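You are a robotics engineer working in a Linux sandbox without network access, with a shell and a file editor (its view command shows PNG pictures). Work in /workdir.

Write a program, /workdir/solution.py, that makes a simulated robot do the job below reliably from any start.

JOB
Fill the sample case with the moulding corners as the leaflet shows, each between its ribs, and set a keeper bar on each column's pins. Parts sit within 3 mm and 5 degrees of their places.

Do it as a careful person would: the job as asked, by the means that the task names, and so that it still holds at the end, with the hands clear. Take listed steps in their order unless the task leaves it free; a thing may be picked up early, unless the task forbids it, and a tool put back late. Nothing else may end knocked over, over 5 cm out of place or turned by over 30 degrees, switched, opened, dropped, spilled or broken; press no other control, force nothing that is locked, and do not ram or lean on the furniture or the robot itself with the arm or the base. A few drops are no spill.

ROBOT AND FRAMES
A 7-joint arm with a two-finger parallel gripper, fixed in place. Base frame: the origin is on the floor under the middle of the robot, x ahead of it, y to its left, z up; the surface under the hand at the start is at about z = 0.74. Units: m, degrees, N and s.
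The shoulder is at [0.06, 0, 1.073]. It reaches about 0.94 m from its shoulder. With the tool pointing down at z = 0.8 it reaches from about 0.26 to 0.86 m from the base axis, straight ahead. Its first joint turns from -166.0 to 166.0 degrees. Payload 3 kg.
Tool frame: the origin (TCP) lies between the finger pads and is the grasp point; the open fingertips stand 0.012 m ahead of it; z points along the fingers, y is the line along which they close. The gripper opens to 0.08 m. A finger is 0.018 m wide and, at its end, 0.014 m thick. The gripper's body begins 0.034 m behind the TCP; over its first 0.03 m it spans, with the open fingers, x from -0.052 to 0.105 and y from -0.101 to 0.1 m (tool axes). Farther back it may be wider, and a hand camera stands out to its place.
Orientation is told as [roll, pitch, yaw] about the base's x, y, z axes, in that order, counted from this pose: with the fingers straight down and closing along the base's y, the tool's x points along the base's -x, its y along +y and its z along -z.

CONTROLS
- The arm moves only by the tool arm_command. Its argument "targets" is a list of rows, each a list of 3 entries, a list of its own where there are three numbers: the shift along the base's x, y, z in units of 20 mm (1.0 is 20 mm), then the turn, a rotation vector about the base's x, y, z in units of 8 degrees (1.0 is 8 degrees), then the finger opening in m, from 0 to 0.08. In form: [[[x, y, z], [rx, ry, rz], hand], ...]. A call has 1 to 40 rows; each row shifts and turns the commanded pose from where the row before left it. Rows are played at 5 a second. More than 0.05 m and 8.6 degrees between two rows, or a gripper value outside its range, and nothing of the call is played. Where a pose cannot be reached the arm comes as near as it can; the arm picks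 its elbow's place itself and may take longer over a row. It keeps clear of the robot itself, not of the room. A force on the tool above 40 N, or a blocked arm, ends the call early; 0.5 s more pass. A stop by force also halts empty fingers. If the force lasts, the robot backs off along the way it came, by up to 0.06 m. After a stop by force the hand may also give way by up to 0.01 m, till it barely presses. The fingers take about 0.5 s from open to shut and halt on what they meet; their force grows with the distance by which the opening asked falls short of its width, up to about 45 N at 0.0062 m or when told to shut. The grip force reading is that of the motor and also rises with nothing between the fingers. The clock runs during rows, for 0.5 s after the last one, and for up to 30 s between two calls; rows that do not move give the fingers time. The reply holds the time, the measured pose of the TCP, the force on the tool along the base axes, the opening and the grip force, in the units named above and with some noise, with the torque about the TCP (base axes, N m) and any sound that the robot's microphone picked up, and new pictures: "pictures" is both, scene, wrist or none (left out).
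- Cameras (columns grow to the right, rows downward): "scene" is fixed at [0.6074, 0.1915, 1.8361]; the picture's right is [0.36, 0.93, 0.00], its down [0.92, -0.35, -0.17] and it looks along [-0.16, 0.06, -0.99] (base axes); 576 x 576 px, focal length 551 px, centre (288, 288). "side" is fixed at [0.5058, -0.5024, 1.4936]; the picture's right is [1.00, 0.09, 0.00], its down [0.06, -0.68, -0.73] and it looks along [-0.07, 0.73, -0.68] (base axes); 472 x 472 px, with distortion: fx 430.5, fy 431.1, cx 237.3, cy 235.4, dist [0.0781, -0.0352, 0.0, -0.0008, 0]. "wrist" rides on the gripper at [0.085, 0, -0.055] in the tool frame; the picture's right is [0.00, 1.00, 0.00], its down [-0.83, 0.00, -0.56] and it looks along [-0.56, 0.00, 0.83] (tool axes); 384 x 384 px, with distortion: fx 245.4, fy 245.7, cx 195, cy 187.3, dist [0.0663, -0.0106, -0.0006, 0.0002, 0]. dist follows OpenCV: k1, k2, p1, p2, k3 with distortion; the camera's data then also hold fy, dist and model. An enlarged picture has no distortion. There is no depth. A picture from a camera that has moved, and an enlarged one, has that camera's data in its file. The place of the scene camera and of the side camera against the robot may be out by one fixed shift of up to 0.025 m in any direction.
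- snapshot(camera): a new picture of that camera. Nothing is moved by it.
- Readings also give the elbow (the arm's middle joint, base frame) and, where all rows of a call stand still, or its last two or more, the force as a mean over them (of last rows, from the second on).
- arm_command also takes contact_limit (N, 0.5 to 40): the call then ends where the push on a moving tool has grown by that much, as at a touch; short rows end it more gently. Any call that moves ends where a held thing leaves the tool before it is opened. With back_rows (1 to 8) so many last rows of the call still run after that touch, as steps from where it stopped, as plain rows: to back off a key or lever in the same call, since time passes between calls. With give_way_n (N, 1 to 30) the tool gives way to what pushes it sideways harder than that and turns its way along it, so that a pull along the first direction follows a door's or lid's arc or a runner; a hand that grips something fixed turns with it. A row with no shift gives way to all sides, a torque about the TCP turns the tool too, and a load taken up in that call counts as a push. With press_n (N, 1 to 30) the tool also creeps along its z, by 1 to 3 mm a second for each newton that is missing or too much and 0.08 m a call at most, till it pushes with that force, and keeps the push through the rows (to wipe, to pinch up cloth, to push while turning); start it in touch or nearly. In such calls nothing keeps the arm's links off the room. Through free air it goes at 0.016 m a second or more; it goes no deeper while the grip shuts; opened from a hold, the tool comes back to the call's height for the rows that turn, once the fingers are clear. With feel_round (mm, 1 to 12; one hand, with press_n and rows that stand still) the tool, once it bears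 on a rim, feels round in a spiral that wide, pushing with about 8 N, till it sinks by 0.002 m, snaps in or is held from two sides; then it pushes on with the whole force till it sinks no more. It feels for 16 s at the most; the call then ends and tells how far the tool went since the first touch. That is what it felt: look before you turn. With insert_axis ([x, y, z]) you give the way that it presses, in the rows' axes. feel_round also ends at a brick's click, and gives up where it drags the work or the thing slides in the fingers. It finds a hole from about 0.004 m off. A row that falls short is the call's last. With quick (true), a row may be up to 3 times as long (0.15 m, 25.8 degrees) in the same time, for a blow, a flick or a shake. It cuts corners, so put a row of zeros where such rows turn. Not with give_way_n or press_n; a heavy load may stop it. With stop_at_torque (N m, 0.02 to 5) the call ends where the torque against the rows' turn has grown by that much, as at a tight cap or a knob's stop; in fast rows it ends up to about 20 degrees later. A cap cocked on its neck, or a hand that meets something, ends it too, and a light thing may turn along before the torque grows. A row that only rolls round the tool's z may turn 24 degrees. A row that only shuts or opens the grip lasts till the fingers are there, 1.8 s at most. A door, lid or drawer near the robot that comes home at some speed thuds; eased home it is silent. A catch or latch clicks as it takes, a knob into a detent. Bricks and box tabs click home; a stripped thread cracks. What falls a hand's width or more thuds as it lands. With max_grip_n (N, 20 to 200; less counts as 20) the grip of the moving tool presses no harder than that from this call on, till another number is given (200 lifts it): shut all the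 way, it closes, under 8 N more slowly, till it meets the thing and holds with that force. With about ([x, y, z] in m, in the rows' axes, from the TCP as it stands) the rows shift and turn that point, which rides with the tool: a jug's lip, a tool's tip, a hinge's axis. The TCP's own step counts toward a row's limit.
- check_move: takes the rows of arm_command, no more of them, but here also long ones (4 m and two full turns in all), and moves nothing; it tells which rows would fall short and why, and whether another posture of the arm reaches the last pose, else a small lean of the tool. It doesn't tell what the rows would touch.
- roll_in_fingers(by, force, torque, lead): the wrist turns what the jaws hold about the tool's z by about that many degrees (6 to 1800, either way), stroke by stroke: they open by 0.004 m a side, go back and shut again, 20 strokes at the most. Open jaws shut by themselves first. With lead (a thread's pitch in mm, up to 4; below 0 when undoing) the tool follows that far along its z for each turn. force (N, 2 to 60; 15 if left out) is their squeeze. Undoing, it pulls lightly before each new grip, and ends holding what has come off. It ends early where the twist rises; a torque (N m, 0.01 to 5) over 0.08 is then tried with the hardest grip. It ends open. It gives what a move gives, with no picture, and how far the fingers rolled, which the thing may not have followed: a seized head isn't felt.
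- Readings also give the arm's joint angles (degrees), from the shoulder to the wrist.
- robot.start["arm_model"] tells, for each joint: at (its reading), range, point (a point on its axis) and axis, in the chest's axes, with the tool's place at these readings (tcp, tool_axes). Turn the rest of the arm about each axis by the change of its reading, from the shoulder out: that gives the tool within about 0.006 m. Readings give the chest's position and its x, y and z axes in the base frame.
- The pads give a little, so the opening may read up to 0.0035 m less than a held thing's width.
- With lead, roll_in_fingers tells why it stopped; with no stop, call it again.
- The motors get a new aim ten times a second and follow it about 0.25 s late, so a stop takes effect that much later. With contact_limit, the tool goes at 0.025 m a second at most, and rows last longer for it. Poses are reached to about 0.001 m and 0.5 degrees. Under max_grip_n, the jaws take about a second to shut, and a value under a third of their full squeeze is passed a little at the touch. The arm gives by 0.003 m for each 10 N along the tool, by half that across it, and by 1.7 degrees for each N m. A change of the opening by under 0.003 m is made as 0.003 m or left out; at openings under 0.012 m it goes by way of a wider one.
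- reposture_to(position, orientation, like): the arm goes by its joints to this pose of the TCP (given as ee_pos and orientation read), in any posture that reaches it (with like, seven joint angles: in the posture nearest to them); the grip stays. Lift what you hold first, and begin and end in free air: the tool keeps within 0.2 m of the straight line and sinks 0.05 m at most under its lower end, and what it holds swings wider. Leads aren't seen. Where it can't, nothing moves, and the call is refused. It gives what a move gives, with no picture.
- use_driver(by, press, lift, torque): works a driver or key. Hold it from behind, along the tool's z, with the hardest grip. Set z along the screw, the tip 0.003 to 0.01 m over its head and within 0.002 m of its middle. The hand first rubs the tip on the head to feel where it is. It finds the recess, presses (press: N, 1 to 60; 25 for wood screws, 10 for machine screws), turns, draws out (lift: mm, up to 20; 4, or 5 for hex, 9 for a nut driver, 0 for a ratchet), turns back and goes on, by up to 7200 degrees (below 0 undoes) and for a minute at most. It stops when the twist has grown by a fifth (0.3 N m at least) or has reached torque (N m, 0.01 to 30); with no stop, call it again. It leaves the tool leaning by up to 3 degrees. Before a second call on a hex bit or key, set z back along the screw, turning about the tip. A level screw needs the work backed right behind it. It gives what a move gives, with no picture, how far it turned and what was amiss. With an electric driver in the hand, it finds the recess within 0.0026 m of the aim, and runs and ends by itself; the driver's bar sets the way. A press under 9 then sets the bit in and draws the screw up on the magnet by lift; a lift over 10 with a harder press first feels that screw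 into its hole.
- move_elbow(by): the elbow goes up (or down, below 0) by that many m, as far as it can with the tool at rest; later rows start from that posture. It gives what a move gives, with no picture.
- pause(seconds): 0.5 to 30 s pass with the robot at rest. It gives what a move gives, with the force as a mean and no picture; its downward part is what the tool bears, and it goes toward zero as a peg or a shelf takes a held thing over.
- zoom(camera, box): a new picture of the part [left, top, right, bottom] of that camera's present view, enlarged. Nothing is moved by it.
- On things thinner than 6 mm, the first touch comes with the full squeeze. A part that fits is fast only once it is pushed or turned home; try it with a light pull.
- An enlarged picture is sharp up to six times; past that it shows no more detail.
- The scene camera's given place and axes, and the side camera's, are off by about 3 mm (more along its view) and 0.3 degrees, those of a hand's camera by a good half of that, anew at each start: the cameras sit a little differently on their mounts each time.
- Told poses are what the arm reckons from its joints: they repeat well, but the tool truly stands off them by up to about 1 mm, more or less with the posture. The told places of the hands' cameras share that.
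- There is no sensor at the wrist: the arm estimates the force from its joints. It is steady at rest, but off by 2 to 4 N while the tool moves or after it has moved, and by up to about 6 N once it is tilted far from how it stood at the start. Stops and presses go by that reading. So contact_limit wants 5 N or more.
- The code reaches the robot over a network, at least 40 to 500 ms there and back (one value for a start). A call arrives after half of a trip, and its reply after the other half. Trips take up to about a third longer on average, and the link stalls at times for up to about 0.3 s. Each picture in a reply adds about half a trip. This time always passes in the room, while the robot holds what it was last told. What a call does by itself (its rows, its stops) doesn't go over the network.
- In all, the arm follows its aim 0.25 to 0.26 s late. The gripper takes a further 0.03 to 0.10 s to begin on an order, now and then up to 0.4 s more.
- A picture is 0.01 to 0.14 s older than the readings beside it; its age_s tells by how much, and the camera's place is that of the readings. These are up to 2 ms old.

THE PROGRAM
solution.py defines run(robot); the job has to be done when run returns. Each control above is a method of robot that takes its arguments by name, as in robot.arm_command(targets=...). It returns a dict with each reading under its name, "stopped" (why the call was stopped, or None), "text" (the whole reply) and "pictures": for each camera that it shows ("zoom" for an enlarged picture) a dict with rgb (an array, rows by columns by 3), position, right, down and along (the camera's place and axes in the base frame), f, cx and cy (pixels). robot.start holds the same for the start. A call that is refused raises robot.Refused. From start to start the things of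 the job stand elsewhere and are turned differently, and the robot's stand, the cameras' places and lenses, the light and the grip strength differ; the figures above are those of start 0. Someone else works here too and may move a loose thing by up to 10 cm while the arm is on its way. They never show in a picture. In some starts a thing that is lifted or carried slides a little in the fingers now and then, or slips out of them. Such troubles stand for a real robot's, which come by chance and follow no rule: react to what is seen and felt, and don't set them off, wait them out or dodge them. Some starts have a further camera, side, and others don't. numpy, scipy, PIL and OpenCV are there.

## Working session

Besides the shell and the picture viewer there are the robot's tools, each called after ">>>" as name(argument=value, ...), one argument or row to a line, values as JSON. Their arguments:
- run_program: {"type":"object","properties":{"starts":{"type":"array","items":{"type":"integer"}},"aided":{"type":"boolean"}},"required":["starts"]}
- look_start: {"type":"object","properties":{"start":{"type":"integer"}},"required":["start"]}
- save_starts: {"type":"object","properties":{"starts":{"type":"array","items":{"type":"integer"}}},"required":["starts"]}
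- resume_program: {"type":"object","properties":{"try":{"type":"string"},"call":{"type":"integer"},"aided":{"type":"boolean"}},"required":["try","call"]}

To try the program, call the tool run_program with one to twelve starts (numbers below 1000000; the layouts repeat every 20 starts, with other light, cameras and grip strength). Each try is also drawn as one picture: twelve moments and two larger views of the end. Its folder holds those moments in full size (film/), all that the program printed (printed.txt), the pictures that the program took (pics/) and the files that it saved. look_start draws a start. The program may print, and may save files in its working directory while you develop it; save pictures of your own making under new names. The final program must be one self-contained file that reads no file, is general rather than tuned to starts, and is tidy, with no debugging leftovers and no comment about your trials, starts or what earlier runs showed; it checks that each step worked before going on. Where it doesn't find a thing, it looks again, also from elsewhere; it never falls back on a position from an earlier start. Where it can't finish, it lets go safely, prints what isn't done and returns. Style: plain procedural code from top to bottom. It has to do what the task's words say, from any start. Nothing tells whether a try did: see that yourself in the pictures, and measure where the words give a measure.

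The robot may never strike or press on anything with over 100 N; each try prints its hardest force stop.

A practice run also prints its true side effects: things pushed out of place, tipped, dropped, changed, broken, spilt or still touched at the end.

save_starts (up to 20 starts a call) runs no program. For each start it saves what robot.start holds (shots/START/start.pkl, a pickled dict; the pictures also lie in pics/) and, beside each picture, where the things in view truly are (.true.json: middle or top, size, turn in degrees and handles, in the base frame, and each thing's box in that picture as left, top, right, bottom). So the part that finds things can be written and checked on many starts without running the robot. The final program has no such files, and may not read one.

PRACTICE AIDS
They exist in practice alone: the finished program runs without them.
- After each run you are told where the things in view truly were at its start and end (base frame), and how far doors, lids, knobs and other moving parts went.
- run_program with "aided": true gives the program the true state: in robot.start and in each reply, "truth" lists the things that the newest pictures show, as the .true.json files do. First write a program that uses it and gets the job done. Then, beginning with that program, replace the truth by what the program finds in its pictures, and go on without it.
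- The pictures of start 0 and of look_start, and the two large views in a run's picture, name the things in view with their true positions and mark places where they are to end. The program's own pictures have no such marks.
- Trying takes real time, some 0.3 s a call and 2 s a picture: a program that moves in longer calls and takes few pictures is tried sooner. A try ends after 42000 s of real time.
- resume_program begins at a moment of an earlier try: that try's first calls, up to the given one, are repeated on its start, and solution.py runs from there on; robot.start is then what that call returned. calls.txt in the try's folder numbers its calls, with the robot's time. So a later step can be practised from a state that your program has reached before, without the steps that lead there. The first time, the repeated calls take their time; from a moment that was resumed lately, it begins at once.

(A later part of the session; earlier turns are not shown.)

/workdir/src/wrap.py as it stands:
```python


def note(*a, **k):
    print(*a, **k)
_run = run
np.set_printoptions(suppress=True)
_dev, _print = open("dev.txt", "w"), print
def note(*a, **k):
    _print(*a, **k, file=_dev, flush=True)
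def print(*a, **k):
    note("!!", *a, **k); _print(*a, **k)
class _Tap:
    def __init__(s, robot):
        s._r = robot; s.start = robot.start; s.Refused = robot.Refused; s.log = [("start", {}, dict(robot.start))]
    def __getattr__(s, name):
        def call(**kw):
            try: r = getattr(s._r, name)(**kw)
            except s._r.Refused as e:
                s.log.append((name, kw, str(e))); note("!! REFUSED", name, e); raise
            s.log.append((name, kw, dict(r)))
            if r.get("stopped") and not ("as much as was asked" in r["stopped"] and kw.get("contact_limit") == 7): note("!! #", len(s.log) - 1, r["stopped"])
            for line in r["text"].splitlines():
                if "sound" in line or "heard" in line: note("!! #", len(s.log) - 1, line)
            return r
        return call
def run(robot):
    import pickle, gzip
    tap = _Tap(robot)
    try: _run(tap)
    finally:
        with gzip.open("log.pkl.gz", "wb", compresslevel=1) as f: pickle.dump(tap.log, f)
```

View /workdir/v/a.png

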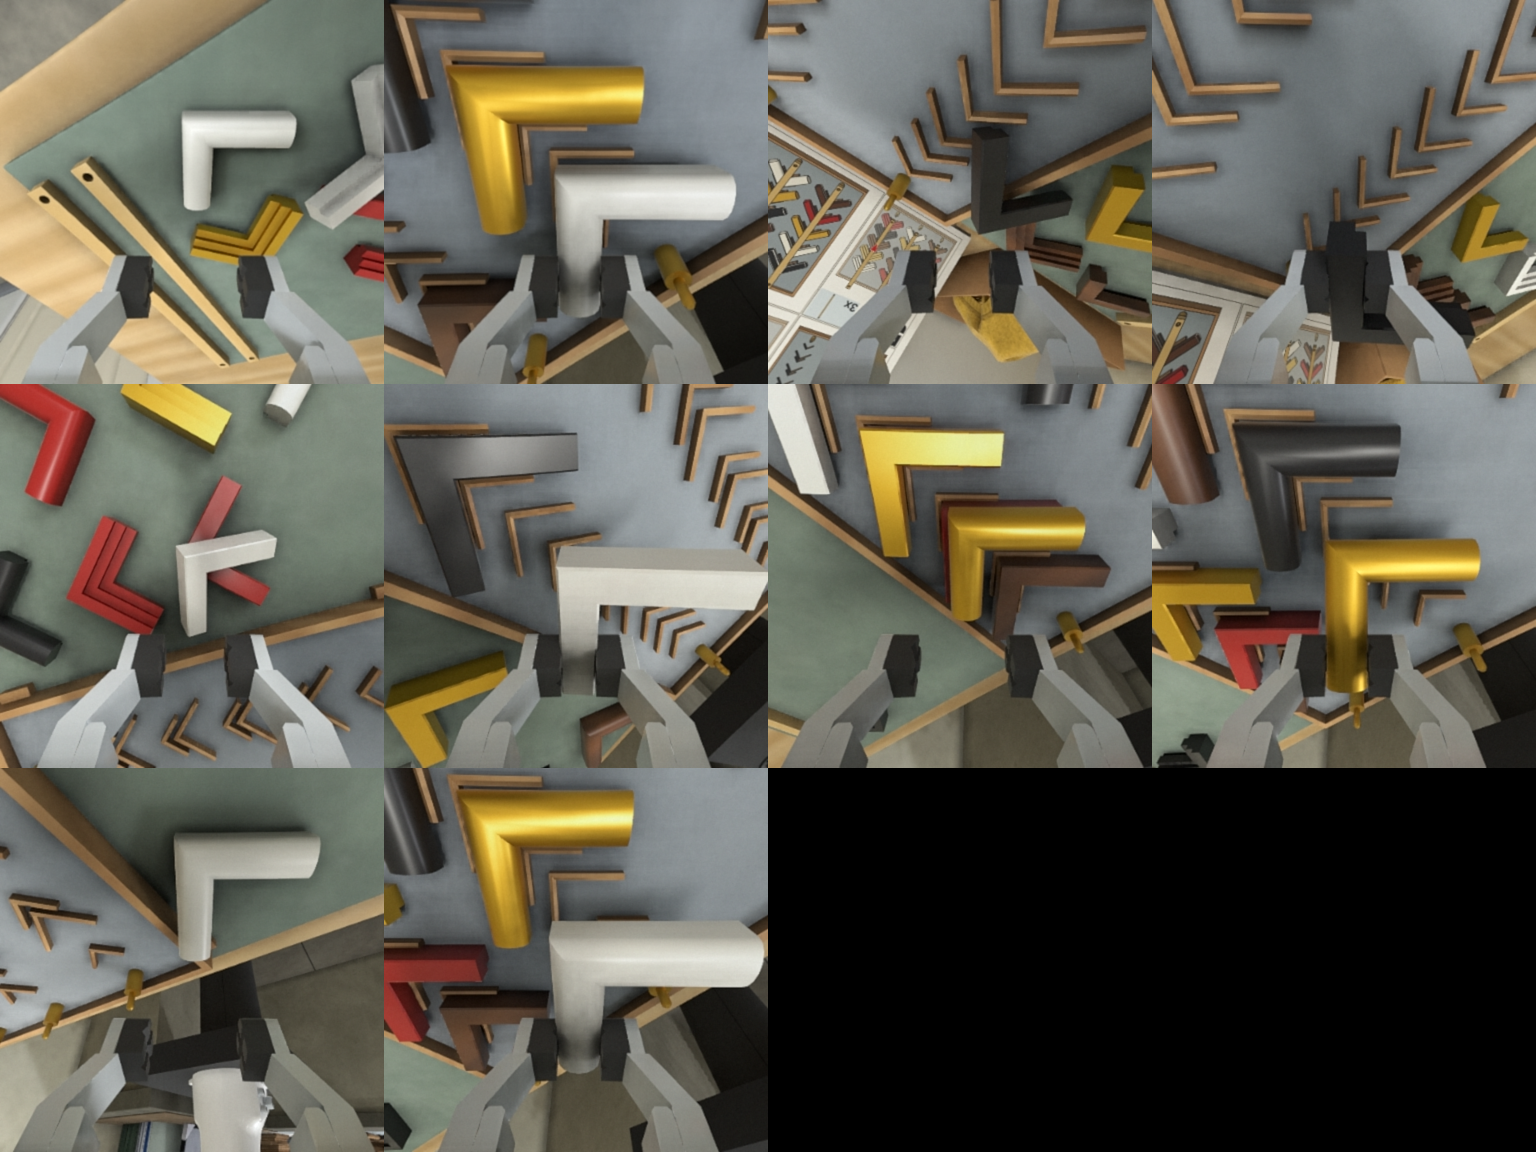

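```bash
cd /workdir && ls && wc -l src/* && cat build.sh && cat src/1_head.py src/2_vision.py
```

```text
base.py
build.sh
cal.pkl
dev.py
fitcase.py
fitparts.py
geo.py
lib0.py
mont.py
pics
rec.pkl
replay.py
runs
shots
showlog.py
solution.py
src
start0
summ.py
t.py
t2.py
t3.py
v
  210 src/1_head.py
  268 src/2_vision.py
  111 src/3_motion.py
  134 src/4_finding.py
   79 src/5_grasp.py
  228 src/6_job.py
   12 src/collect.py
   30 src/stress.py
   31 src/wrap.py
 1103 total
#!/bin/bash
cd /workdir
if [ "$1" = final ]; then cat src/[1-9]_*.py | grep -v '#DEV$' > solution.py; else cat src/[1-9]_*.py src/wrap.py > solution.py; fi
if [ "$1" = stress ]; then cat src/stress.py >> solution.py; fi
python -c "import ast;ast.parse(open('solution.py').read())"; wc -l solution.py
"""Fill the sample case with the moulding corners as the leaflet shows, then set the keeper bars.

Poses are 4 x 4 matrices and lengths are in metres.
Case frame: middle of the felt, x the way the ribs point, y to the left, z up.
Corner frame: underside of the outer point, x and y along the two legs, z up.
Bar frame: middle of the underside, x along the bar, z up.
"""
from itertools import combinations, permutations, product
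from types import SimpleNamespace

import cv2
import numpy as np
from numpy.linalg import inv, norm
from scipy.optimize import least_squares
from scipy.spatial import cKDTree
from scipy.spatial.transform import Rotation

PROFILES = ("flat", "round", "stepped")  # the case's columns, left to right
WIDTH = {"flat": 0.014, "round": 0.018, "stepped": 0.022, "bar": 0.013}
LEG = 0.062
ROWS = 5
COLUMN_PITCH, ROW_PITCH, FIRST_ROW = 0.100, 0.048, 0.124
RIB_OFFSET = 0.00235  # from a seated corner's side to the middle of the rib
PIN_X, POST_TOP, PIN_TOP = 0.143, 0.018, 0.031
BAR_HALF, BAR_HEIGHT, HOLE_RADIUS = 0.152, 0.010, 0.0035
MAT_Z = -0.010  # the case stands on the mat
EDGE_STEP = 0.002  # between the points along a model's edges
CELL = 0.002  # of the plans in which things are looked for
SQUARE = np.array([(1, 1, 0), (-1, 1, 0), (-1, -1, 0), (1, -1, 0)])

# Colours as multiples of the brightness round about, white-balanced on the felt.
PALETTE = {"black": (0.5, 0.48, 0.46), "white": (1.9, 1.82, 1.71), "gold": (1.75, 1.33, 0.39),
           "red": (1.6, 0.54, 0.5), "brown": (0.82, 0.57, 0.44),
           "wood": (1.5, 1.2, 0.78), "mat": (1, 1.05, 0.9), "felt": (1, 1, 1)}
COLOURS = list(PALETTE)

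LEVELS = (MAT_Z - 0.003, 0.003, 0.017)  # where a thing may lie: mat or table, felt or ribs, other things
LYING, TUMBLED = (5, 5, 1, 1, 1, 5), (5, 5, 8, 10, 10, 6)  # how far a rough pose may be off, mm and degrees
GOOD_MATCH, FAIR_MATCH = 0.4, 0.3  # of edges, to find a thing and to follow it

TOOL_DOWN = np.diag([-1.0, 1.0, -1.0, 1.0])
OPEN = 0.08
PAD = 0.007  # from the TCP to the spot where the pads hold a thing
TRAVEL = 0.080  # height of the empty hand over the felt
LENS, GAZE = np.array([0.085, 0.0, -0.055]), np.array([-0.56, 0.0, 0.83])  # hand camera, tool frame
HAND_BOXES = np.array([[(-0.052, -0.101, -0.1), (0.052, 0.101, -0.034)],  # the gripper's body
                       [(0.052, -0.05, -0.1), (0.105, 0.05, -0.040)]])  # the camera
HAND_POINTS = np.array([point for box in HAND_BOXES for point in product(*np.linspace(*box, 4).T)])


class Setback(Exception):
    """A step has not worked and can be tried again."""


class Unfinished(Exception):
    """The job cannot go on."""


# ---------------------------------------------------------------- poses

def pose(position=(0, 0, 0), yaw=0.0, pitch=0.0, roll=0.0):
    matrix = np.eye(4)
    matrix[:3, :3] = Rotation.from_euler("xyz", [roll, pitch, yaw], degrees=True).as_matrix()
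    matrix[:3, 3] = position
    return matrix


def nudge(twist):
    """The pose for a shift (three numbers) and a rotation vector (three more)."""
    matrix = np.eye(4)
    matrix[:3, :3] = Rotation.from_rotvec(twist[3:]).as_matrix()
    matrix[:3, 3] = twist[:3]
    return matrix


def apply(matrix, points):
    return np.asarray(points) @ matrix[:3, :3].T + matrix[:3, 3]


def raised(matrix, by):
    return pose((0, 0, by)) @ matrix


def heading(matrix):
    return np.degrees(np.arctan2(matrix[1, 0], matrix[0, 0]))


def tilt(matrix):
    return np.degrees(np.arccos(np.clip(matrix[2, 2], -1, 1)))


def angle_between(a, b):
    return np.degrees(Rotation.from_matrix(a[:3, :3].T @ b[:3, :3]).magnitude())


# ---------------------------------------------------------------- shapes

def skin(rings):
    """The outward-facing triangles of a surface through a row of closed rings."""
    rings = np.asarray(rings, float)
    a, b = rings[:-1], rings[1:]
    a2, b2 = np.roll(a, -1, 1), np.roll(b, -1, 1)
    faces = np.concatenate([np.stack([a, a2, b2], 2), np.stack([a, b2, b], 2)]).reshape(-1, 3, 3)
    faces = faces[norm(np.cross(faces[:, 1] - faces[:, 0], faces[:, 2] - faces[:, 0]), axis=1) > 1e-12]
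    return faces if np.linalg.det(faces).sum() > 0 else faces[:, ::-1]


def mitred(section, length):
    """Two legs of this cross-section (inward, up), joined at a right angle."""
    core = [tuple(np.mean(section, 0))] * len(section)
    return skin([[(length, v, z) for v, z in core], [(length, v, z) for v, z in section],
                 [(v, v, z) for v, z in section],
                 [(v, length, z) for v, z in section], [(v, length, z) for v, z in core]])


def turned(section):
    """A round body from (radius, height) pairs."""
    angles = np.linspace(0, 2 * np.pi, 16, endpoint=False)
    return skin([[(r * np.cos(a), r * np.sin(a), z) for a in angles] for r, z in section])


def boxed(section):
    """A rectangular body from (half length, half width, height) triples."""
    return skin([[(x, y, z), (-x, y, z), (-x, -y, z), (x, -y, z)] for x, y, z in section])


def shape_of(faces):
    """A mesh with points along its edges, each with the edge's direction and two face normals."""
    normals = np.cross(faces[:, 1] - faces[:, 0], faces[:, 2] - faces[:, 0])
    normals /= norm(normals, axis=1, keepdims=True)
    first_side, samples = {}, []
    for face, normal in zip(faces.round(7), normals):
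        for a, b in zip(face, np.roll(face, -1, 0)):
            first_side[(*a, *b)] = normal
            other = first_side.get((*b, *a))
            if other is not None and normal @ other < 0.9995:
                count = max(1, round(norm(b - a) / EDGE_STEP))
                samples += [(a + (b - a) * (k + 0.5) / count, (b - a) / norm(b - a), normal, other)
                            for k in range(count)]
    points, directions, left, right = np.array(samples).transpose(1, 0, 2)
    return SimpleNamespace(faces=faces, points=points, directions=directions, left=left, right=right,
                           middle=points.mean(0))


def slot(column, row):
    return pose((FIRST_ROW - row * ROW_PITCH, (1 - column) * COLUMN_PITCH, 0), 135)


def ribs():
    """Each rib's slot, its distance inward from the corner's outer side, and its length."""
    for (column, profile), row in product(enumerate(PROFILES), range(ROWS)):
        yield slot(column, row), -RIB_OFFSET, 0.030
        yield slot(column, row), WIDTH[profile] + RIB_OFFSET, 0.045


def build_shapes():
    tops = {"flat": [(0.014, 0.0157), (0, 0.0157)],
            "round": [(0.009 + 0.009 * np.cos(a), 0.0105 + 0.0065 * np.sin(a)) for a in np.linspace(0, np.pi, 9)],
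            "stepped": [(0.022, 0.0104), (0.015, 0.0104), (0.015, 0.0137), (0.008, 0.0137), (0.008, 0.017),
                        (0, 0.017)]}
    shapes = {}
    for profile, top in tops.items():
        w = WIDTH[profile]
        rebate = [(0, 0), (w - 0.004, 0), (w - 0.004, 0.003), (w, 0.003)]
        shapes[profile] = shape_of(mitred(rebate + top, LEG))

    x, y = BAR_HALF, WIDTH["bar"] / 2
    hole_rim = turned([(HOLE_RADIUS, BAR_HEIGHT - 1e-4), (HOLE_RADIUS, BAR_HEIGHT + 1e-5), (0, BAR_HEIGHT + 1e-5)])
    bar = [boxed([(0, 0, 0), (x, y, 0), (x, y, BAR_HEIGHT), (0, 0, BAR_HEIGHT)])]
    shapes["bar"] = shape_of(np.concatenate(bar + [hole_rim + (end, 0, 0) for end in (PIN_X, -PIN_X)]))

    case = [boxed([(0, 0, MAT_Z), (0.162, 0.158, MAT_Z), (0.162, 0.158, 0.008), (0.156, 0.152, 0.008),
                   (0.156, 0.152, 0), (0, 0, 0)])]
    roof = [(-0.0015, 0), (0.0015, 0), (0.0015, 0.0048), (0, 0.006), (-0.0015, 0.0048)]
    case += [apply(at, mitred([(inward + v, z) for v, z in roof], length)) for at, inward, length in ribs()]
    pin = turned([(0, 0), (0.006, 0), (0.006, POST_TOP), (0.0025, POST_TOP), (0.0025, PIN_TOP - 0.0016),
                  (0.0014, PIN_TOP), (0, PIN_TOP)])
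    case += [pin + (end, side * COLUMN_PITCH, 0) for end, side in product((PIN_X, -PIN_X), (1, 0, -1))]
    shapes["case"] = shape_of(np.concatenate(case))
    return shapes


SHAPES = build_shapes()


def footprint(kind):
    w = WIDTH[kind]
    if kind == "bar":
        return SQUARE * (BAR_HALF, w / 2, 0)
    return np.array([(0, 0, 0), (LEG, 0, 0), (LEG, w, 0), (w, w, 0), (w, LEG, 0), (0, LEG, 0)])


def middle_of(kind, at):
    return apply(at, footprint(kind).mean(0))


def mismatch(kind, a, b, axes=3):
    """The most that any corner of the outline differs between two poses; with two axes, as seen from above."""
    return norm((apply(a, footprint(kind)) - apply(b, footprint(kind)))[:, :axes], axis=1).max()


def finger_faces(opening):
    """A generous hull round both fingers, in the tool frame."""
    section = [(0, 0.007, 0.007, 0.0135), (0.0105, -0.001, 0.0155, 0.0135), (0.012, -0.001, 0.018, -0.007),
               (0.014, 0.002, 0.032, -0.045), (0, 0.007, 0.007, -0.045)]
    return np.concatenate([skin([[(end * x, side * (opening / 2 + y), z)
                                  for end, y in ((1, inner), (-1, inner), (-1, outer), (1, outer))]
                                 for x, inner, outer, z in section]) for side in (1, -1)])


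# ---------------------------------------------------------------- pictures

def view_of(picture, mount=np.eye(4), fingers=np.empty((0, 3, 3))):
    """A picture with its camera, its colour gradients and the fingers that cover part of it."""
    camera = np.eye(4)
    axes = np.stack([picture["right"], picture["down"], picture["along"]], 1)
    camera[:3, :3], camera[:3, 3] = Rotation.from_matrix(axes).as_matrix(), picture["position"]
    rgb = np.asarray(picture["rgb"], np.float32)
    opponent = cv2.GaussianBlur(rgb @ np.float32([[0.33, 1, 0.5], [0.34, -1, 0.5], [0.33, 0, -1]]), (0, 0), 0.7)
    dx, dy = cv2.Sobel(opponent, -1, 1, 0) / 8, cv2.Sobel(opponent, -1, 0, 1) / 8
    contrast = norm(np.hypot(dx, dy), axis=2) / (cv2.GaussianBlur(rgb.mean(2), (0, 0), 1.5) + 15)
    return SimpleNamespace(rgb=rgb, camera=camera @ mount, fingers=fingers,
                           dx=dx, dy=dy, edges=np.log(0.03 + contrast),
                           focal=np.array([picture["f"], picture.get("fy", picture["f"])]),
                           centre=np.array([picture["cx"], picture["cy"]]) - 0.5,
                           lens=picture.get("dist", np.zeros(5)))


def project(view, points):
    local = apply(inv(view.camera), points)
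    depth = np.maximum(local[..., 2], 1e-3)
    x, y = local[..., 0] / depth, local[..., 1] / depth
    k1, k2, p1, p2, k3 = view.lens
    r = np.minimum(x * x + y * y, 2)
    gain = 1 + r * (k1 + r * (k2 + r * k3))
    bent = [x * gain + 2 * p1 * x * y + p2 * (r + 2 * x * x), y * gain + 2 * p2 * x * y + p1 * (r + 2 * y * y)]
    return np.stack(bent, -1) * view.focal + view.centre


def sample(image, pixels):
    """The image's values at a grid of pixel positions."""
    return cv2.remap(image, np.float32(pixels), None, cv2.INTER_CUBIC, borderMode=cv2.BORDER_REPLICATE)


def in_sight(view, points, faces):
    """Which points lie in the picture and behind none of these triangles or the fingers."""
    pixels = project(view, points)
    seen = (pixels.min(1) > 3) & (pixels.max(1) < len(view.rgb) - 4)
    eye = view.camera[:3, 3]
    faces = np.concatenate([view.fingers, *faces]) - eye
    faces = faces[np.linalg.det(faces) < -1e-13]
    rays = points[seen] - eye
    a, b, c = np.float32(inv(faces).transpose(2, 0, 1)) @ np.float32(rays.T)
    seen[seen] = ~((a >= 0) & (b >= 0) & (c >= 0) & (a + b + c > 1 + 0.0004 / norm(rays, axis=1))).any(0)
    return seen


def visible_edges(view, shape, at, blockers=(), creases=True):
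    """The points and directions of the shape's edges that the view shows."""
    to_eye = apply(inv(at), view.camera[:3, 3]) - shape.points
    left, right = (to_eye * shape.left).sum(1) > 0, (to_eye * shape.right).sum(1) > 0
    sharp = (shape.left * shape.right).sum(1) < 0.75
    keep = (left ^ right) | (left & right & sharp & creases)
    keep[keep] = in_sight(view, apply(at, shape.points[keep]), [apply(at, shape.faces), *blockers])
    return shape.points[keep], shape.directions[keep]


def find_edges(view, at, points, directions, reach):
    """Across each model edge: its normal in the picture, the way to the best edge found, and a weight."""
    pixels = project(view, apply(at, points))
    along = project(view, apply(at, points + 1e-4 * directions)) - pixels
    along /= norm(along, axis=1, keepdims=True) + 1e-12
    normals = along[:, ::-1] * (-1, 1)
    steps = np.arange(-reach - 1, reach + 1.01, 0.5)
    slope = 0
    for shift in (-1.5, 0, 1.5):
        line = (pixels + shift * along)[:, None] + steps[:, None] * normals[:, None]
        slope += sample(view.dx, line) * normals[:, :1, None] + sample(view.dy, line) * normals[:, 1:, None]
    strength = norm(slope, axis=2) / 3
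    before, here, after = strength[:, :-2], strength[:, 1:-1], strength[:, 2:]
    merit = ((here >= before) & (here > after) & (here > 0.8)) * np.sqrt(here) * np.exp(-(steps[1:-1] / reach) ** 2)
    best = np.arange(len(points)), merit.argmax(1)
    fraction = 0.25 * (before - after)[best] / np.minimum((before - 2 * here + after)[best], -1e-6)
    weights = (merit[best] > 0) * np.minimum(here[best] / 4, 1)
    return normals, steps[1:-1][best[1]] + np.clip(fraction, -0.25, 0.25), weights


def edge_match(view, at, points, directions):
    """The correlation between the model's edges and the picture's, in a band round the former."""
    ends = project(view, apply(at, points[:, None] + directions[:, None] * [[-EDGE_STEP / 2], [EDGE_STEP / 2]]))
    drawn = cv2.polylines(np.zeros(view.edges.shape, np.uint8), np.int32(ends * 16), False, 255, 1, cv2.LINE_AA, 4)
    band = cv2.dilate(drawn, np.ones((7, 7), np.uint8)) > 0
    return np.corrcoef(np.minimum(cv2.GaussianBlur(drawn, (0, 0), 1.2), 100)[band], view.edges[band])[0, 1]


def fit(views, kind, guess, slack, reaches, pivot=None, blockers=()):
    """Fit a shape's edges to the views. Returns its pose and how well the edges match (up to 1).

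    slack is how far the guess may be off, along and about the pivot's axes (mm and degrees);
    reaches are the pixels to search in each round; blockers are meshes that may hide the shape.
    """
    shape = SHAPES[kind]
    pivot = guess @ pose(shape.middle) if pivot is None else pivot
    offset = inv(pivot) @ guess
    scale = np.r_[np.array(slack[:3]) / 1000, np.radians(slack[3:])]
    if kind == "bar":
        scale[3] = 0  # too narrow to show a roll about its length
    change, at = np.zeros(6), guess
    for turn, reach in enumerate(reaches):
        if turn % 2 == 0:
            edges = [(view, *visible_edges(view, shape, at, blockers, creases=kind != "case")) for view in views]
            edges = [(view, points, directions) for view, points, directions in edges if len(points) >= 40]
            if not edges:
                return guess, 0.0
        varied = [pivot @ nudge((change + 1e-3 * axis) * scale) @ offset for axis in np.eye(6)]
        rows = []
        for view, points, directions in edges:
            normals, gaps, weights = find_edges(view, at, points, directions, reach)
            shifts = project(view, [apply(other, points) for other in varied]) - project(view, apply(at, points))
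            rows.append(np.c_[(shifts * normals).sum(2).T / 1e-3, gaps, weights])
        rows = np.concatenate(rows)
        slopes, gaps, weights, step = rows[:, :6], rows[:, 6], rows[:, 7], np.zeros(6)
        for spread in np.linspace(reach, reach / 3, 6):
            weighted = slopes.T * weights / (1 + ((gaps - slopes @ step) / spread) ** 2) ** 2 / reach ** 2
            step = np.linalg.solve(weighted @ slopes + np.eye(6), weighted @ gaps - change)
        change += step
        at = pivot @ nudge(change * scale) @ offset
    return at, np.average([edge_match(view, at, *edge) for view, *edge in edges],
                          weights=[len(points) for _, points, _ in edges])


def follow(views, kind, expected, alternatives, slack, **options):
    """Fit a thing where it is expected; a freer fit from another pose wins only if it is clearly better."""
    at, match = fit(views, kind, expected, (0.5, 0.5, 0.4, 0.3, 0.4, 0.5), (3, 2, 1.5, 1.5), **options)
    fits = [fit(views, kind, guess, slack, (10, 8, 5, 3, 2, 1.5), **options) for guess in alternatives]
    rival = max(fits, key=lambda entry: entry[1])
    return rival if rival[1] > match + 0.04 else (at, match)


def grid(middle, half_x, half_y, cell=CELL):
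    """Level points: columns run along x, rows along y."""
    x, y = np.meshgrid(np.arange(-half_x, half_x, cell), np.arange(-half_y, half_y, cell))
    return np.stack([x, y, 0 * x], -1) + middle


def drawing(outlines, yaw, radius, cell=CELL):
    """Turned outlines in the sixteenths of a cell that OpenCV draws with, for a pattern of this radius."""
    return [np.int32((apply(pose(yaw=yaw), outline)[:, :2] / cell + radius) * 16) for outline in outlines]


def spot_case(view, around, half):
    """The case's rough pose, from the pattern of its wooden ribs and walls; None if it is not distinct."""
    def thin_lines(image):
        return cv2.GaussianBlur(image, (0, 0), 1) - cv2.GaussianBlur(image, (0, 0), 2.5)

    radius, cell = 80, 0.003
    points = grid(around, half, half, cell)
    plan = sample(view.rgb, project(view, points))
    wood = np.clip(100 * thin_lines((plan[..., 0] - plan[..., 2]) / (plan.sum(2) + 60)), -1, 1)
    lines = [apply(at, [(length, v, 0), (v, v, 0), (v, length, 0)]) for at, v, length in ribs()]
    lines.append(SQUARE[[0, 1, 2, 3, 0]] * (0.159, 0.155, 0))
    matches = []
    for yaw in np.arange(0, 360, 1.5):
        pattern = np.zeros((2 * radius + 1, 2 * radius + 1), np.uint8)
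        cv2.polylines(pattern, drawing(lines, yaw, radius, cell), False, 255, 1, cv2.LINE_AA, 4)
        pattern = thin_lines(np.float32(pattern))
        _, score, _, (x, y) = cv2.minMaxLoc(cv2.matchTemplate(wood, pattern / abs(pattern).sum(), cv2.TM_CCORR))
        matches.append((score, yaw, points[y + radius, x + radius]))
    score, yaw, middle = max(matches)
    rival = max(other for other, turn, _ in matches if abs((turn - yaw + 180) % 360 - 180) > 20)
    return raised(pose(middle, yaw), -0.004) if score > max(0.15, 1.4 * rival) else None


def colour_shares(rgb, balance):
    """For each pixel, how far it belongs to each colour of the palette."""
    def tint(colours):
        r, g, b = np.moveaxis(np.log(np.maximum(np.float32(colours), 0) + 0.1), -1, 0)
        return np.stack([(r + g + b) / 1.2, 1.3 * np.arcsinh((r - g) / 0.1), 1.5 * np.arcsinh((b - g) / 0.15)], -1)

    level = cv2.GaussianBlur(np.float32(cv2.medianBlur(np.uint8(rgb.mean(2)), 101)), (0, 0), 15) + 1
    relative = cv2.GaussianBlur(rgb, (0, 0), 1) / balance / level[..., None]
    likeness = np.exp(-2 * norm(tint(relative)[:, :, None] - tint(list(PALETTE.values())), axis=3))
    return likeness / likeness.sum(2, keepdims=True)


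def colour_plan(views, points, balance):
    """The colour shares at a grid of points. Views from straight above count less, as they glare."""
    plan = 0
    for view in views:
        uncovered = np.ones(view.edges.shape, np.uint8)
        for triangle in np.int32(project(view, view.fingers)):
            cv2.fillConvexPoly(uncovered, triangle, 0)
        shares = colour_shares(view.rgb, balance) * uncovered[..., None]
        rays = points - view.camera[:3, 3]
        slant = np.degrees(np.arctan2(norm(rays[..., :2], axis=2), -rays[..., 2]))
        weights = np.exp(-((slant - 30) / 18) ** 2)
        plan += cv2.remap(shares, np.float32(project(view, points)), None, cv2.INTER_LINEAR) * weights[..., None]
    return np.float32(plan / (plan.sum(2, keepdims=True) + 0.01))


def peaks_of(scores, least):
    """The rows and columns of the local maxima, highest first."""
    peaks = np.argwhere((scores == cv2.dilate(scores, np.ones((5, 5), np.uint8))) & (scores > least))
    return sorted(map(tuple, peaks), key=lambda peak: -scores[peak])


def spot_corners(share, points):
    """The poses of the middles of L-shaped patches in one colour's plan, the clearest first."""
    outline, radius = footprint("round") - footprint("round").mean(0), 28
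    share = cv2.morphologyEx(share, cv2.MORPH_TOPHAT, np.ones((19, 19), np.uint8))
    patterns, scores = [], []
    for yaw in range(0, 360, 5):
        inside = np.zeros((2 * radius + 1, 2 * radius + 1), np.uint8)
        cv2.fillPoly(inside, drawing([outline], yaw, radius), 1, shift=4)
        around = cv2.dilate(inside, np.ones((7, 7), np.uint8)) - inside
        patterns.append(inside)
        scores.append(cv2.filter2D(share, -1, inside / inside.sum() - around / around.sum(),
                                   borderType=cv2.BORDER_CONSTANT))
    turns, taken, spots = np.argmax(scores, 0), np.pad(np.zeros(share.shape, np.uint8), radius), []
    for row, column in peaks_of(np.max(scores, 0), 0.15):
        inside = patterns[turns[row, column]]
        patch = taken[row:row + len(inside), column:column + len(inside)]
        if (patch & inside).sum() < 0.35 * inside.sum():
            patch |= inside
            spots.append(pose(points[row, column], 5 * turns[row, column]))
    return spots


def spot_bars(wood, points):
    """The poses of strips of wood with a hole at either end, the clearest first."""
    rim = np.uint8(abs(norm(np.mgrid[-3:4, -3:4], axis=0) * CELL - 0.0048) < 0.001)
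    holes = cv2.erode(wood, rim) - wood
    spots = []
    for a, b in combinations(peaks_of(holes, 0.02)[:60], 2):
        way = points[b] - points[a]
        strip = wood[tuple(np.int32(np.linspace(a, b, 40) + 0.5).T)].mean()
        if abs(norm(way) - 2 * PIN_X) < 0.012 and strip > 0.35:
            spots.append((strip * min(holes[a], holes[b]), points[a] + way / 2, np.arctan2(way[1], way[0])))
    return [pose(middle, np.degrees(yaw)) for _, middle, yaw in sorted(spots, key=lambda spot: -spot[0])]


def read_panel(panel, balance):
    """The colours by column in a picture of the case at 2 mm a pixel, and their lead over the next best order."""
    shares = colour_shares(panel, balance)
    certainty, colours = np.inf, []
    for column, profile in enumerate(PROFILES):
        v = WIDTH[profile] / 2
        legs = [point for u in (0.035, 0.042, 0.049) for point in ((u, v, 0), (v, u, 0))]
        x, y, _ = np.int32([apply(slot(column, row), legs) / 0.002 + (81.5, 79.5, 0) for row in range(ROWS)]).T
        votes = shares[y, x, :ROWS].mean(0)
        orders = sorted((votes[range(ROWS), order].sum(), order) for order in permutations(range(ROWS)))
        (second, _), (best, chosen) = orders[-2:]
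        certainty = min(certainty, best - second)
        colours.append([COLOURS[k] for k in chosen])
    return certainty, colours


def read_panels(rgb, balance):
    """The clearest picture of the filled case on the leaflet: its certainty, its colours and its outline.

    The hand camera sees the leaflet upside down, with the case's near left corner at the top right.
    """
    rgb = np.asarray(rgb, np.float32)
    grey = cv2.GaussianBlur(rgb[..., 2], (0, 0), 1)
    paper = cv2.morphologyEx(grey, cv2.MORPH_CLOSE, np.ones((len(grey) * 3 // 4,) * 2, np.uint8))
    readings = [(0, None, None)]
    for darkness in (0.5, 0.6, 0.7, 0.8):
        ink = cv2.morphologyEx(np.uint8(grey < darkness * paper), cv2.MORPH_OPEN, np.ones((3, 3), np.uint8))
        for contour in cv2.findContours(ink, cv2.RETR_LIST, cv2.CHAIN_APPROX_SIMPLE)[0]:
            hull = cv2.convexHull(contour)
            outline = np.float32(cv2.approxPolyDP(hull, 0.03 * cv2.arcLength(hull, True), True))[:, 0]
            if len(outline) == 4 and cv2.contourArea(outline) > 2500:
                outline = np.roll(outline, -np.argmax(outline @ (1, -1)), 0)
                warp = cv2.getPerspectiveTransform(outline, np.float32([(0, 158), (162, 158), (162, 0), (0, 0)]))
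                readings.append((*read_panel(cv2.warpPerspective(rgb, warp, (162, 158)), balance), outline))
    return max(readings, key=lambda reading: reading[0])
```

```bash
cd /workdir && cat src/3_motion.py src/4_finding.py
```

```text
# ---------------------------------------------------------------- moving

def take_reading(job, reply):
    roll, pitch, yaw = reply["orientation"]
    job.tool = pose(reply["ee_pos"], yaw, pitch, roll) @ TOOL_DOWN
    job.width, job.joints = reply["gripper_width"], reply["joint angles"]


def wrist_turn(job, tool):
    """The tool's heading from the arm's, counted through the range of the last joint, and the arm's."""
    x, y, _ = tool[:3, 3] - job.shoulder
    bearing = np.degrees(np.arctan2(y, x))
    return (heading(tool @ TOOL_DOWN) - bearing + 135) % 360 - 135, bearing


def span(job, tool):
    """The distance from the shoulder to the wrist."""
    local = apply(inv(tool), job.shoulder)
    return np.hypot(norm(local[:2]) - norm(job.wrist[:2]), local[2] - job.wrist[2])


def reachable(job, tool):
    """Whether the arm gets there without being stretched, folded up or at the end of its last joint."""
    return 0.19 < span(job, tool) < job.arm_length - 0.015 and -105 < wrist_turn(job, tool)[0] < 195


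def straight_line(job, start, goal, step):
    """The poses that lead from one to the other, the wrist turning the way that its range allows."""
    def coordinates(tool):
        roll, pitch, _ = Rotation.from_matrix((tool @ TOOL_DOWN)[:3, :3]).as_euler("xyz", degrees=True)
        return np.r_[tool[:3, 3], sum(wrist_turn(job, tool)), pitch, roll]

    a, b = coordinates(start), coordinates(goal)
    count = int(max(norm((b - a)[:3]) / step, norm((b - a)[3:]) / 7)) + 1
    return [pose(c[:3], *c[3:]) @ TOOL_DOWN for c in np.linspace(a, b, count + 1)[1:]]


def move(job, *goals, step=0.025, opening=None, **options):
    """Go through these poses in straight lines. Returns whether the hand got there."""
    job.opening = job.opening if opening is None else opening
    path = [job.aim]
    for goal in goals:
        path += straight_line(job, path[-1], goal, step)
    path.append(path[-1])
    rows = [[((b - a)[:3, 3] / 0.02).tolist(),
             (Rotation.from_matrix(b[:3, :3] @ a[:3, :3].T).as_rotvec(degrees=True) / 8).tolist(),
             float(job.opening)] for a, b in zip(path, path[1:])]
    for first in range(0, len(rows), 40):
        reply = job.robot.arm_command(targets=rows[first:first + 40], **options)
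        take_reading(job, reply)
        if reply["stopped"]:
            break
    error = inv(path[-1]) @ job.tool
    if reply["stopped"] or norm(error[:3, 3]) > 0.005:
        job.aim = job.tool
        return False
    # Rows count from the commanded pose, which is not told: take it as halfway between aim and reading.
    job.aim = path[-1] @ nudge(np.r_[error[:3, 3], Rotation.from_matrix(error[:3, :3]).as_rotvec()] / 2)
    return True


def at_height(job, tool, height):
    return raised(tool, job.case[2, 3] + height - tool[2, 3])


def rise(job, height=TRAVEL):
    if job.tool[2, 3] < job.case[2, 3] + height - 0.005:
        move(job, raised(job.aim, 0.005), at_height(job, job.aim, height), step=0.015)


def unwind(job):
    """The upper arm twists little by little: straighten it, high over the case, before a joint runs out."""
    if abs(job.joints[2]) > 50:
        rise(job, 0.12)
        tool = job.case @ pose((-0.02, 0, 0.2)) @ TOOL_DOWN
        move(job, tool, step=0.04)
        turn, bearing = wrist_turn(job, tool)
        take_reading(job, job.robot.reposture_to(
            position=tool[:3, 3].tolist(), orientation=[0.0, 0.0, float(heading(job.case))],
            like=[float(angle) for angle in (bearing, 10, 0, 130, 0, 40, -turn)]))
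        job.aim = job.tool
        note("!! unwound", job.joints)  #DEV


def look(job):
    picture = job.robot.snapshot(camera="wrist")["pictures"]["wrist"]
    return view_of(picture, job.mount, apply(job.tool, finger_faces(job.width)))


def look_at(job, *sights):
    """Views with the empty hand; a sight is a point of the case frame, a distance, a yaw and a pitch."""
    rise(job)
    unwind(job)
    views = []
    for point, distance, yaw, pitch in sights:
        tools = [pose(apply(job.case, point), heading(job.case) + yaw, pitch + change)
                 @ TOOL_DOWN @ pose(-LENS - distance * GAZE) for change in sorted(range(-40, 25, 5), key=abs)]
        tools = [tool for tool in tools if reachable(job, tool) and clear_of_backdrop(job, tool)]
        if tools and move(job, tools[0], step=0.04, opening=OPEN):
            views.append(look(job))
    return views


def clear_of_backdrop(job, tool):
    """Whether the hand keeps off the leaflet, which leans back behind the case, and the carton beside it."""
    x, y, z = apply(inv(job.case) @ tool, HAND_POINTS).T
    in_leaflet = (x > 0.2 + 0.55 * z) & (abs(y) < 0.26) & (z < 0.27)
    in_carton = (x > 0.19) & (y > 0.2) & (z < 0.034)
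    return not (in_leaflet | in_carton).any()


# ---------------------------------------------------------------- finding things

def locate_case(job):
    """Find the case from afar, then from close by. If that fails, swing the arm aside and look again."""
    pictures = job.robot.start["pictures"]
    for bearing in (None, 0, 50, -30):
        if bearing is not None:
            move(job, pose(yaw=bearing) @ pose((0.42, 0, 1.06), pitch=-15) @ TOOL_DOWN)
            pictures = {name: job.robot.snapshot(camera=name)["pictures"][name] for name in pictures}
        for picture in pictures.values():
            job.case = spot_case(view_of(picture), (0.3, 0, 0.765), 0.9)
            views = [] if job.case is None else look_at(job, ((0.02, 0, 0), 0.30, 0, 20))
            guess = spot_case(views[0], raised(job.case, 0.004)[:3, 3], 0.32) if views else None
            if guess is not None:
                job.case, match = fit(views, "case", guess, (5, 5, 10, 1, 1, 2), (5, 4, 3, 2, 2, 1.5))
                if match > 0.4:
                    return views[0]
    raise Unfinished("the sample case is nowhere to be seen")


def calibrate(job, overview):
    """See the case from several sides and solve for its pose and for how the hand camera sits on its mount."""
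    felt = np.median(sample(overview.rgb, project(overview, apply(job.case, grid(0, 0.12, 0.12)))), (0, 1))
    job.balance = felt / felt.mean()
    views = [overview] + look_at(job, ((0.06, 0.03, 0), 0.17, -50, 0), ((-0.05, 0, 0), 0.16, 0, 20),
                                 ((0, -0.05, 0), 0.17, 50, 0), ((0, 0.05, 0), 0.17, 130, 0))
    told = [view.camera for view in views]
    level = pose(job.case[:3, 3], heading(job.case))
    scale = np.array([0.002] * 3 + [0.004] * 3 + [0.01] * 3 + [0.002, 0.002, 0.02])

    def errors(change, targets):
        job.mount, job.case = nudge((change * scale)[:6]), level @ nudge((change * scale)[6:])
        for view, camera in zip(views, told):
            view.camera = camera @ job.mount
        return np.concatenate([change] + [(project(view, apply(job.case, points)) - pixels).ravel() * weight
                                          for view, points, pixels, weight in targets])

    for reach in (8, 5, 3):
        targets, matches = [], []
        for view in views:
            at, match = fit([view], "case", job.case, (4, 4, 4, 1, 1, 1), (reach, reach, 4, 3, 2, 1.5))
            points = visible_edges(view, SHAPES["case"], at)[0][::20]
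            targets.append((view, points, project(view, apply(at, points)), 8 * match ** 2 / len(points) ** 0.5))
            matches.append(match)
        errors(least_squares(errors, np.zeros(12), args=[targets]).x, targets)
    note("calibrated", np.round(matches, 2), job.mount[:3, 3].round(4), job.case[:3, 3].round(4), heading(job.case).round(2))  #DEV
    if len(views) < 3 or np.median(matches) < 0.4:
        raise Unfinished("the ribs of the case cannot be made out")


def read_leaflet(job):
    """The colours of each column from far to near, read twice: from the whole leaflet and enlarged."""
    for y, distance, pitch in ((0, 0.32, -20), (-0.06, 0.30, -10), (0.06, 0.30, -20), (0, 0.38, -25)):
        for view in look_at(job, ((0.27, y, 0.09), distance, 0, pitch)):
            _, colours, outline = read_panels(view.rgb, job.balance)
            if colours:
                middle, half = outline.mean(0), 0.75 * np.ptp(outline, axis=0).max()
                box = np.clip(np.r_[middle - half, middle + half], 0, len(view.rgb)).astype(int).tolist()
                enlarged = job.robot.zoom(camera="wrist", box=box)["pictures"]["zoom"]
                certainty, again, _ = read_panels(enlarged["rgb"], job.balance)
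                note("leaflet", round(float(certainty), 2), again == colours)  #DEV
                if certainty > 0.3 and again == colours:
                    return colours
    raise Unfinished("the leaflet cannot be read")


def meshes_near(job, point, but):
    """The meshes of the things round a point, which may hide something there."""
    return [apply(other.at, SHAPES[other.kind].faces) for other in job.things
            if other is not but and not other.lost
            and (other.kind == "bar" or norm(middle_of(other.kind, other.at) - point) < 0.16)]


def guesses(job, views, middle, halves, levels):
    """Rough poses for the lost things, from the colours in a part of the case frame at these heights."""
    lost = [thing for thing in job.things if thing.lost]
    for level in levels if views else ():
        points = grid((*middle[:2], level), *halves)
        plan = colour_plan(views, apply(job.case, points + (0, 0, 0.01)), job.balance)
        plan[(points[..., 0] > 0.21) & (abs(points[..., 1]) < 0.24)] = 0  # the pictures on the leaflet
        for colour in {thing.colour for thing in lost}:
            k = COLOURS.index(colour)
            if colour == "wood":
                spots = spot_bars(plan[..., k], points)
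            else:
                spots = spot_corners(plan[..., k] * (plan[..., :ROWS].argmax(2) == k), points)
            for thing, spot in product(lost, spots[:7]):
                if thing.colour == colour:
                    yield thing, job.case @ spot @ pose(-footprint(thing.kind).mean(0))


def identify(job, views, candidates, slack):
    """Fit the lost things from these rough poses and note each where it matches best."""
    fits = [(*fit(views, thing.kind, guess, slack, (6, 5, 4, 3, 2, 2, 1.5, 1.5),
                  blockers=meshes_near(job, guess[:3, 3], thing)), thing) for thing, guess in candidates]
    for at, match, thing in sorted(fits, key=lambda entry: -entry[1]):
        taken = any(norm(middle_of(other.kind, other.at) - middle_of(thing.kind, at)) < 0.011
                    for other in job.things if not other.lost)
        if thing.lost and match > GOOD_MATCH and not taken:
            backward = thing.kind == "bar" and at[:3, 0] @ job.case[:3, 0] < 0
            thing.at, thing.lost = at @ pose(yaw=180 * backward), False
            thing.match = match  #DEV


def survey(job, turn):
    """Look over the mat for the lost things; from the second turn on also round it and from other sides."""
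    places = [(-0.09, 0.3), (0.02, 0.3), (0.13, 0.3), (0.13, -0.3), (0.02, -0.3), (-0.09, -0.3)]
    if turn:
        places = [(x * sign, y) for y, sign in ((0.42, 1), (0.22, -1), (0, 1), (-0.22, -1), (-0.42, 1))
                  for x in (-0.13, 0, 0.13)]
    views = look_at(job, *[((x, y, 0), 0.24, (0, 35, -35)[turn % 3], 15) for x, y in places])
    candidates = guesses(job, views, (0, 0), (0.31, 0.6), LEVELS if turn else [MAT_Z])
    identify(job, views, candidates, TUMBLED if turn else LYING)


def search(job, thing):
    """Find a thing again: round the place where it was last, then everywhere."""
    thing.lost = True
    if thing.at is not None:
        middle = middle_of(thing.kind, inv(job.case) @ thing.at) * (1, 1, 0)
        if thing.kind == "bar":
            sights = [(middle + (x, 0, 0), 0.25, yaw, 15) for x, yaw in ((-0.1, -35), (-0.06, 35), (0.1, 35), (0.14, -35))]
        else:
            sights = [(middle, 0.22, yaw, 10) for yaw in (-55, 15, 85)]
        views = look_at(job, *sights)
        identify(job, views, [(thing, thing.at), *guesses(job, views, middle, (0.26, 0.2), LEVELS)], TUMBLED)
    for turn in (1, 2, 3):
        if thing.lost:
            survey(job, turn)
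    if thing.lost:
        raise Unfinished(f"the {thing.name} is nowhere to be seen")
    note("   found", report(job, thing.at), round(thing.match, 2))  #DEV
```

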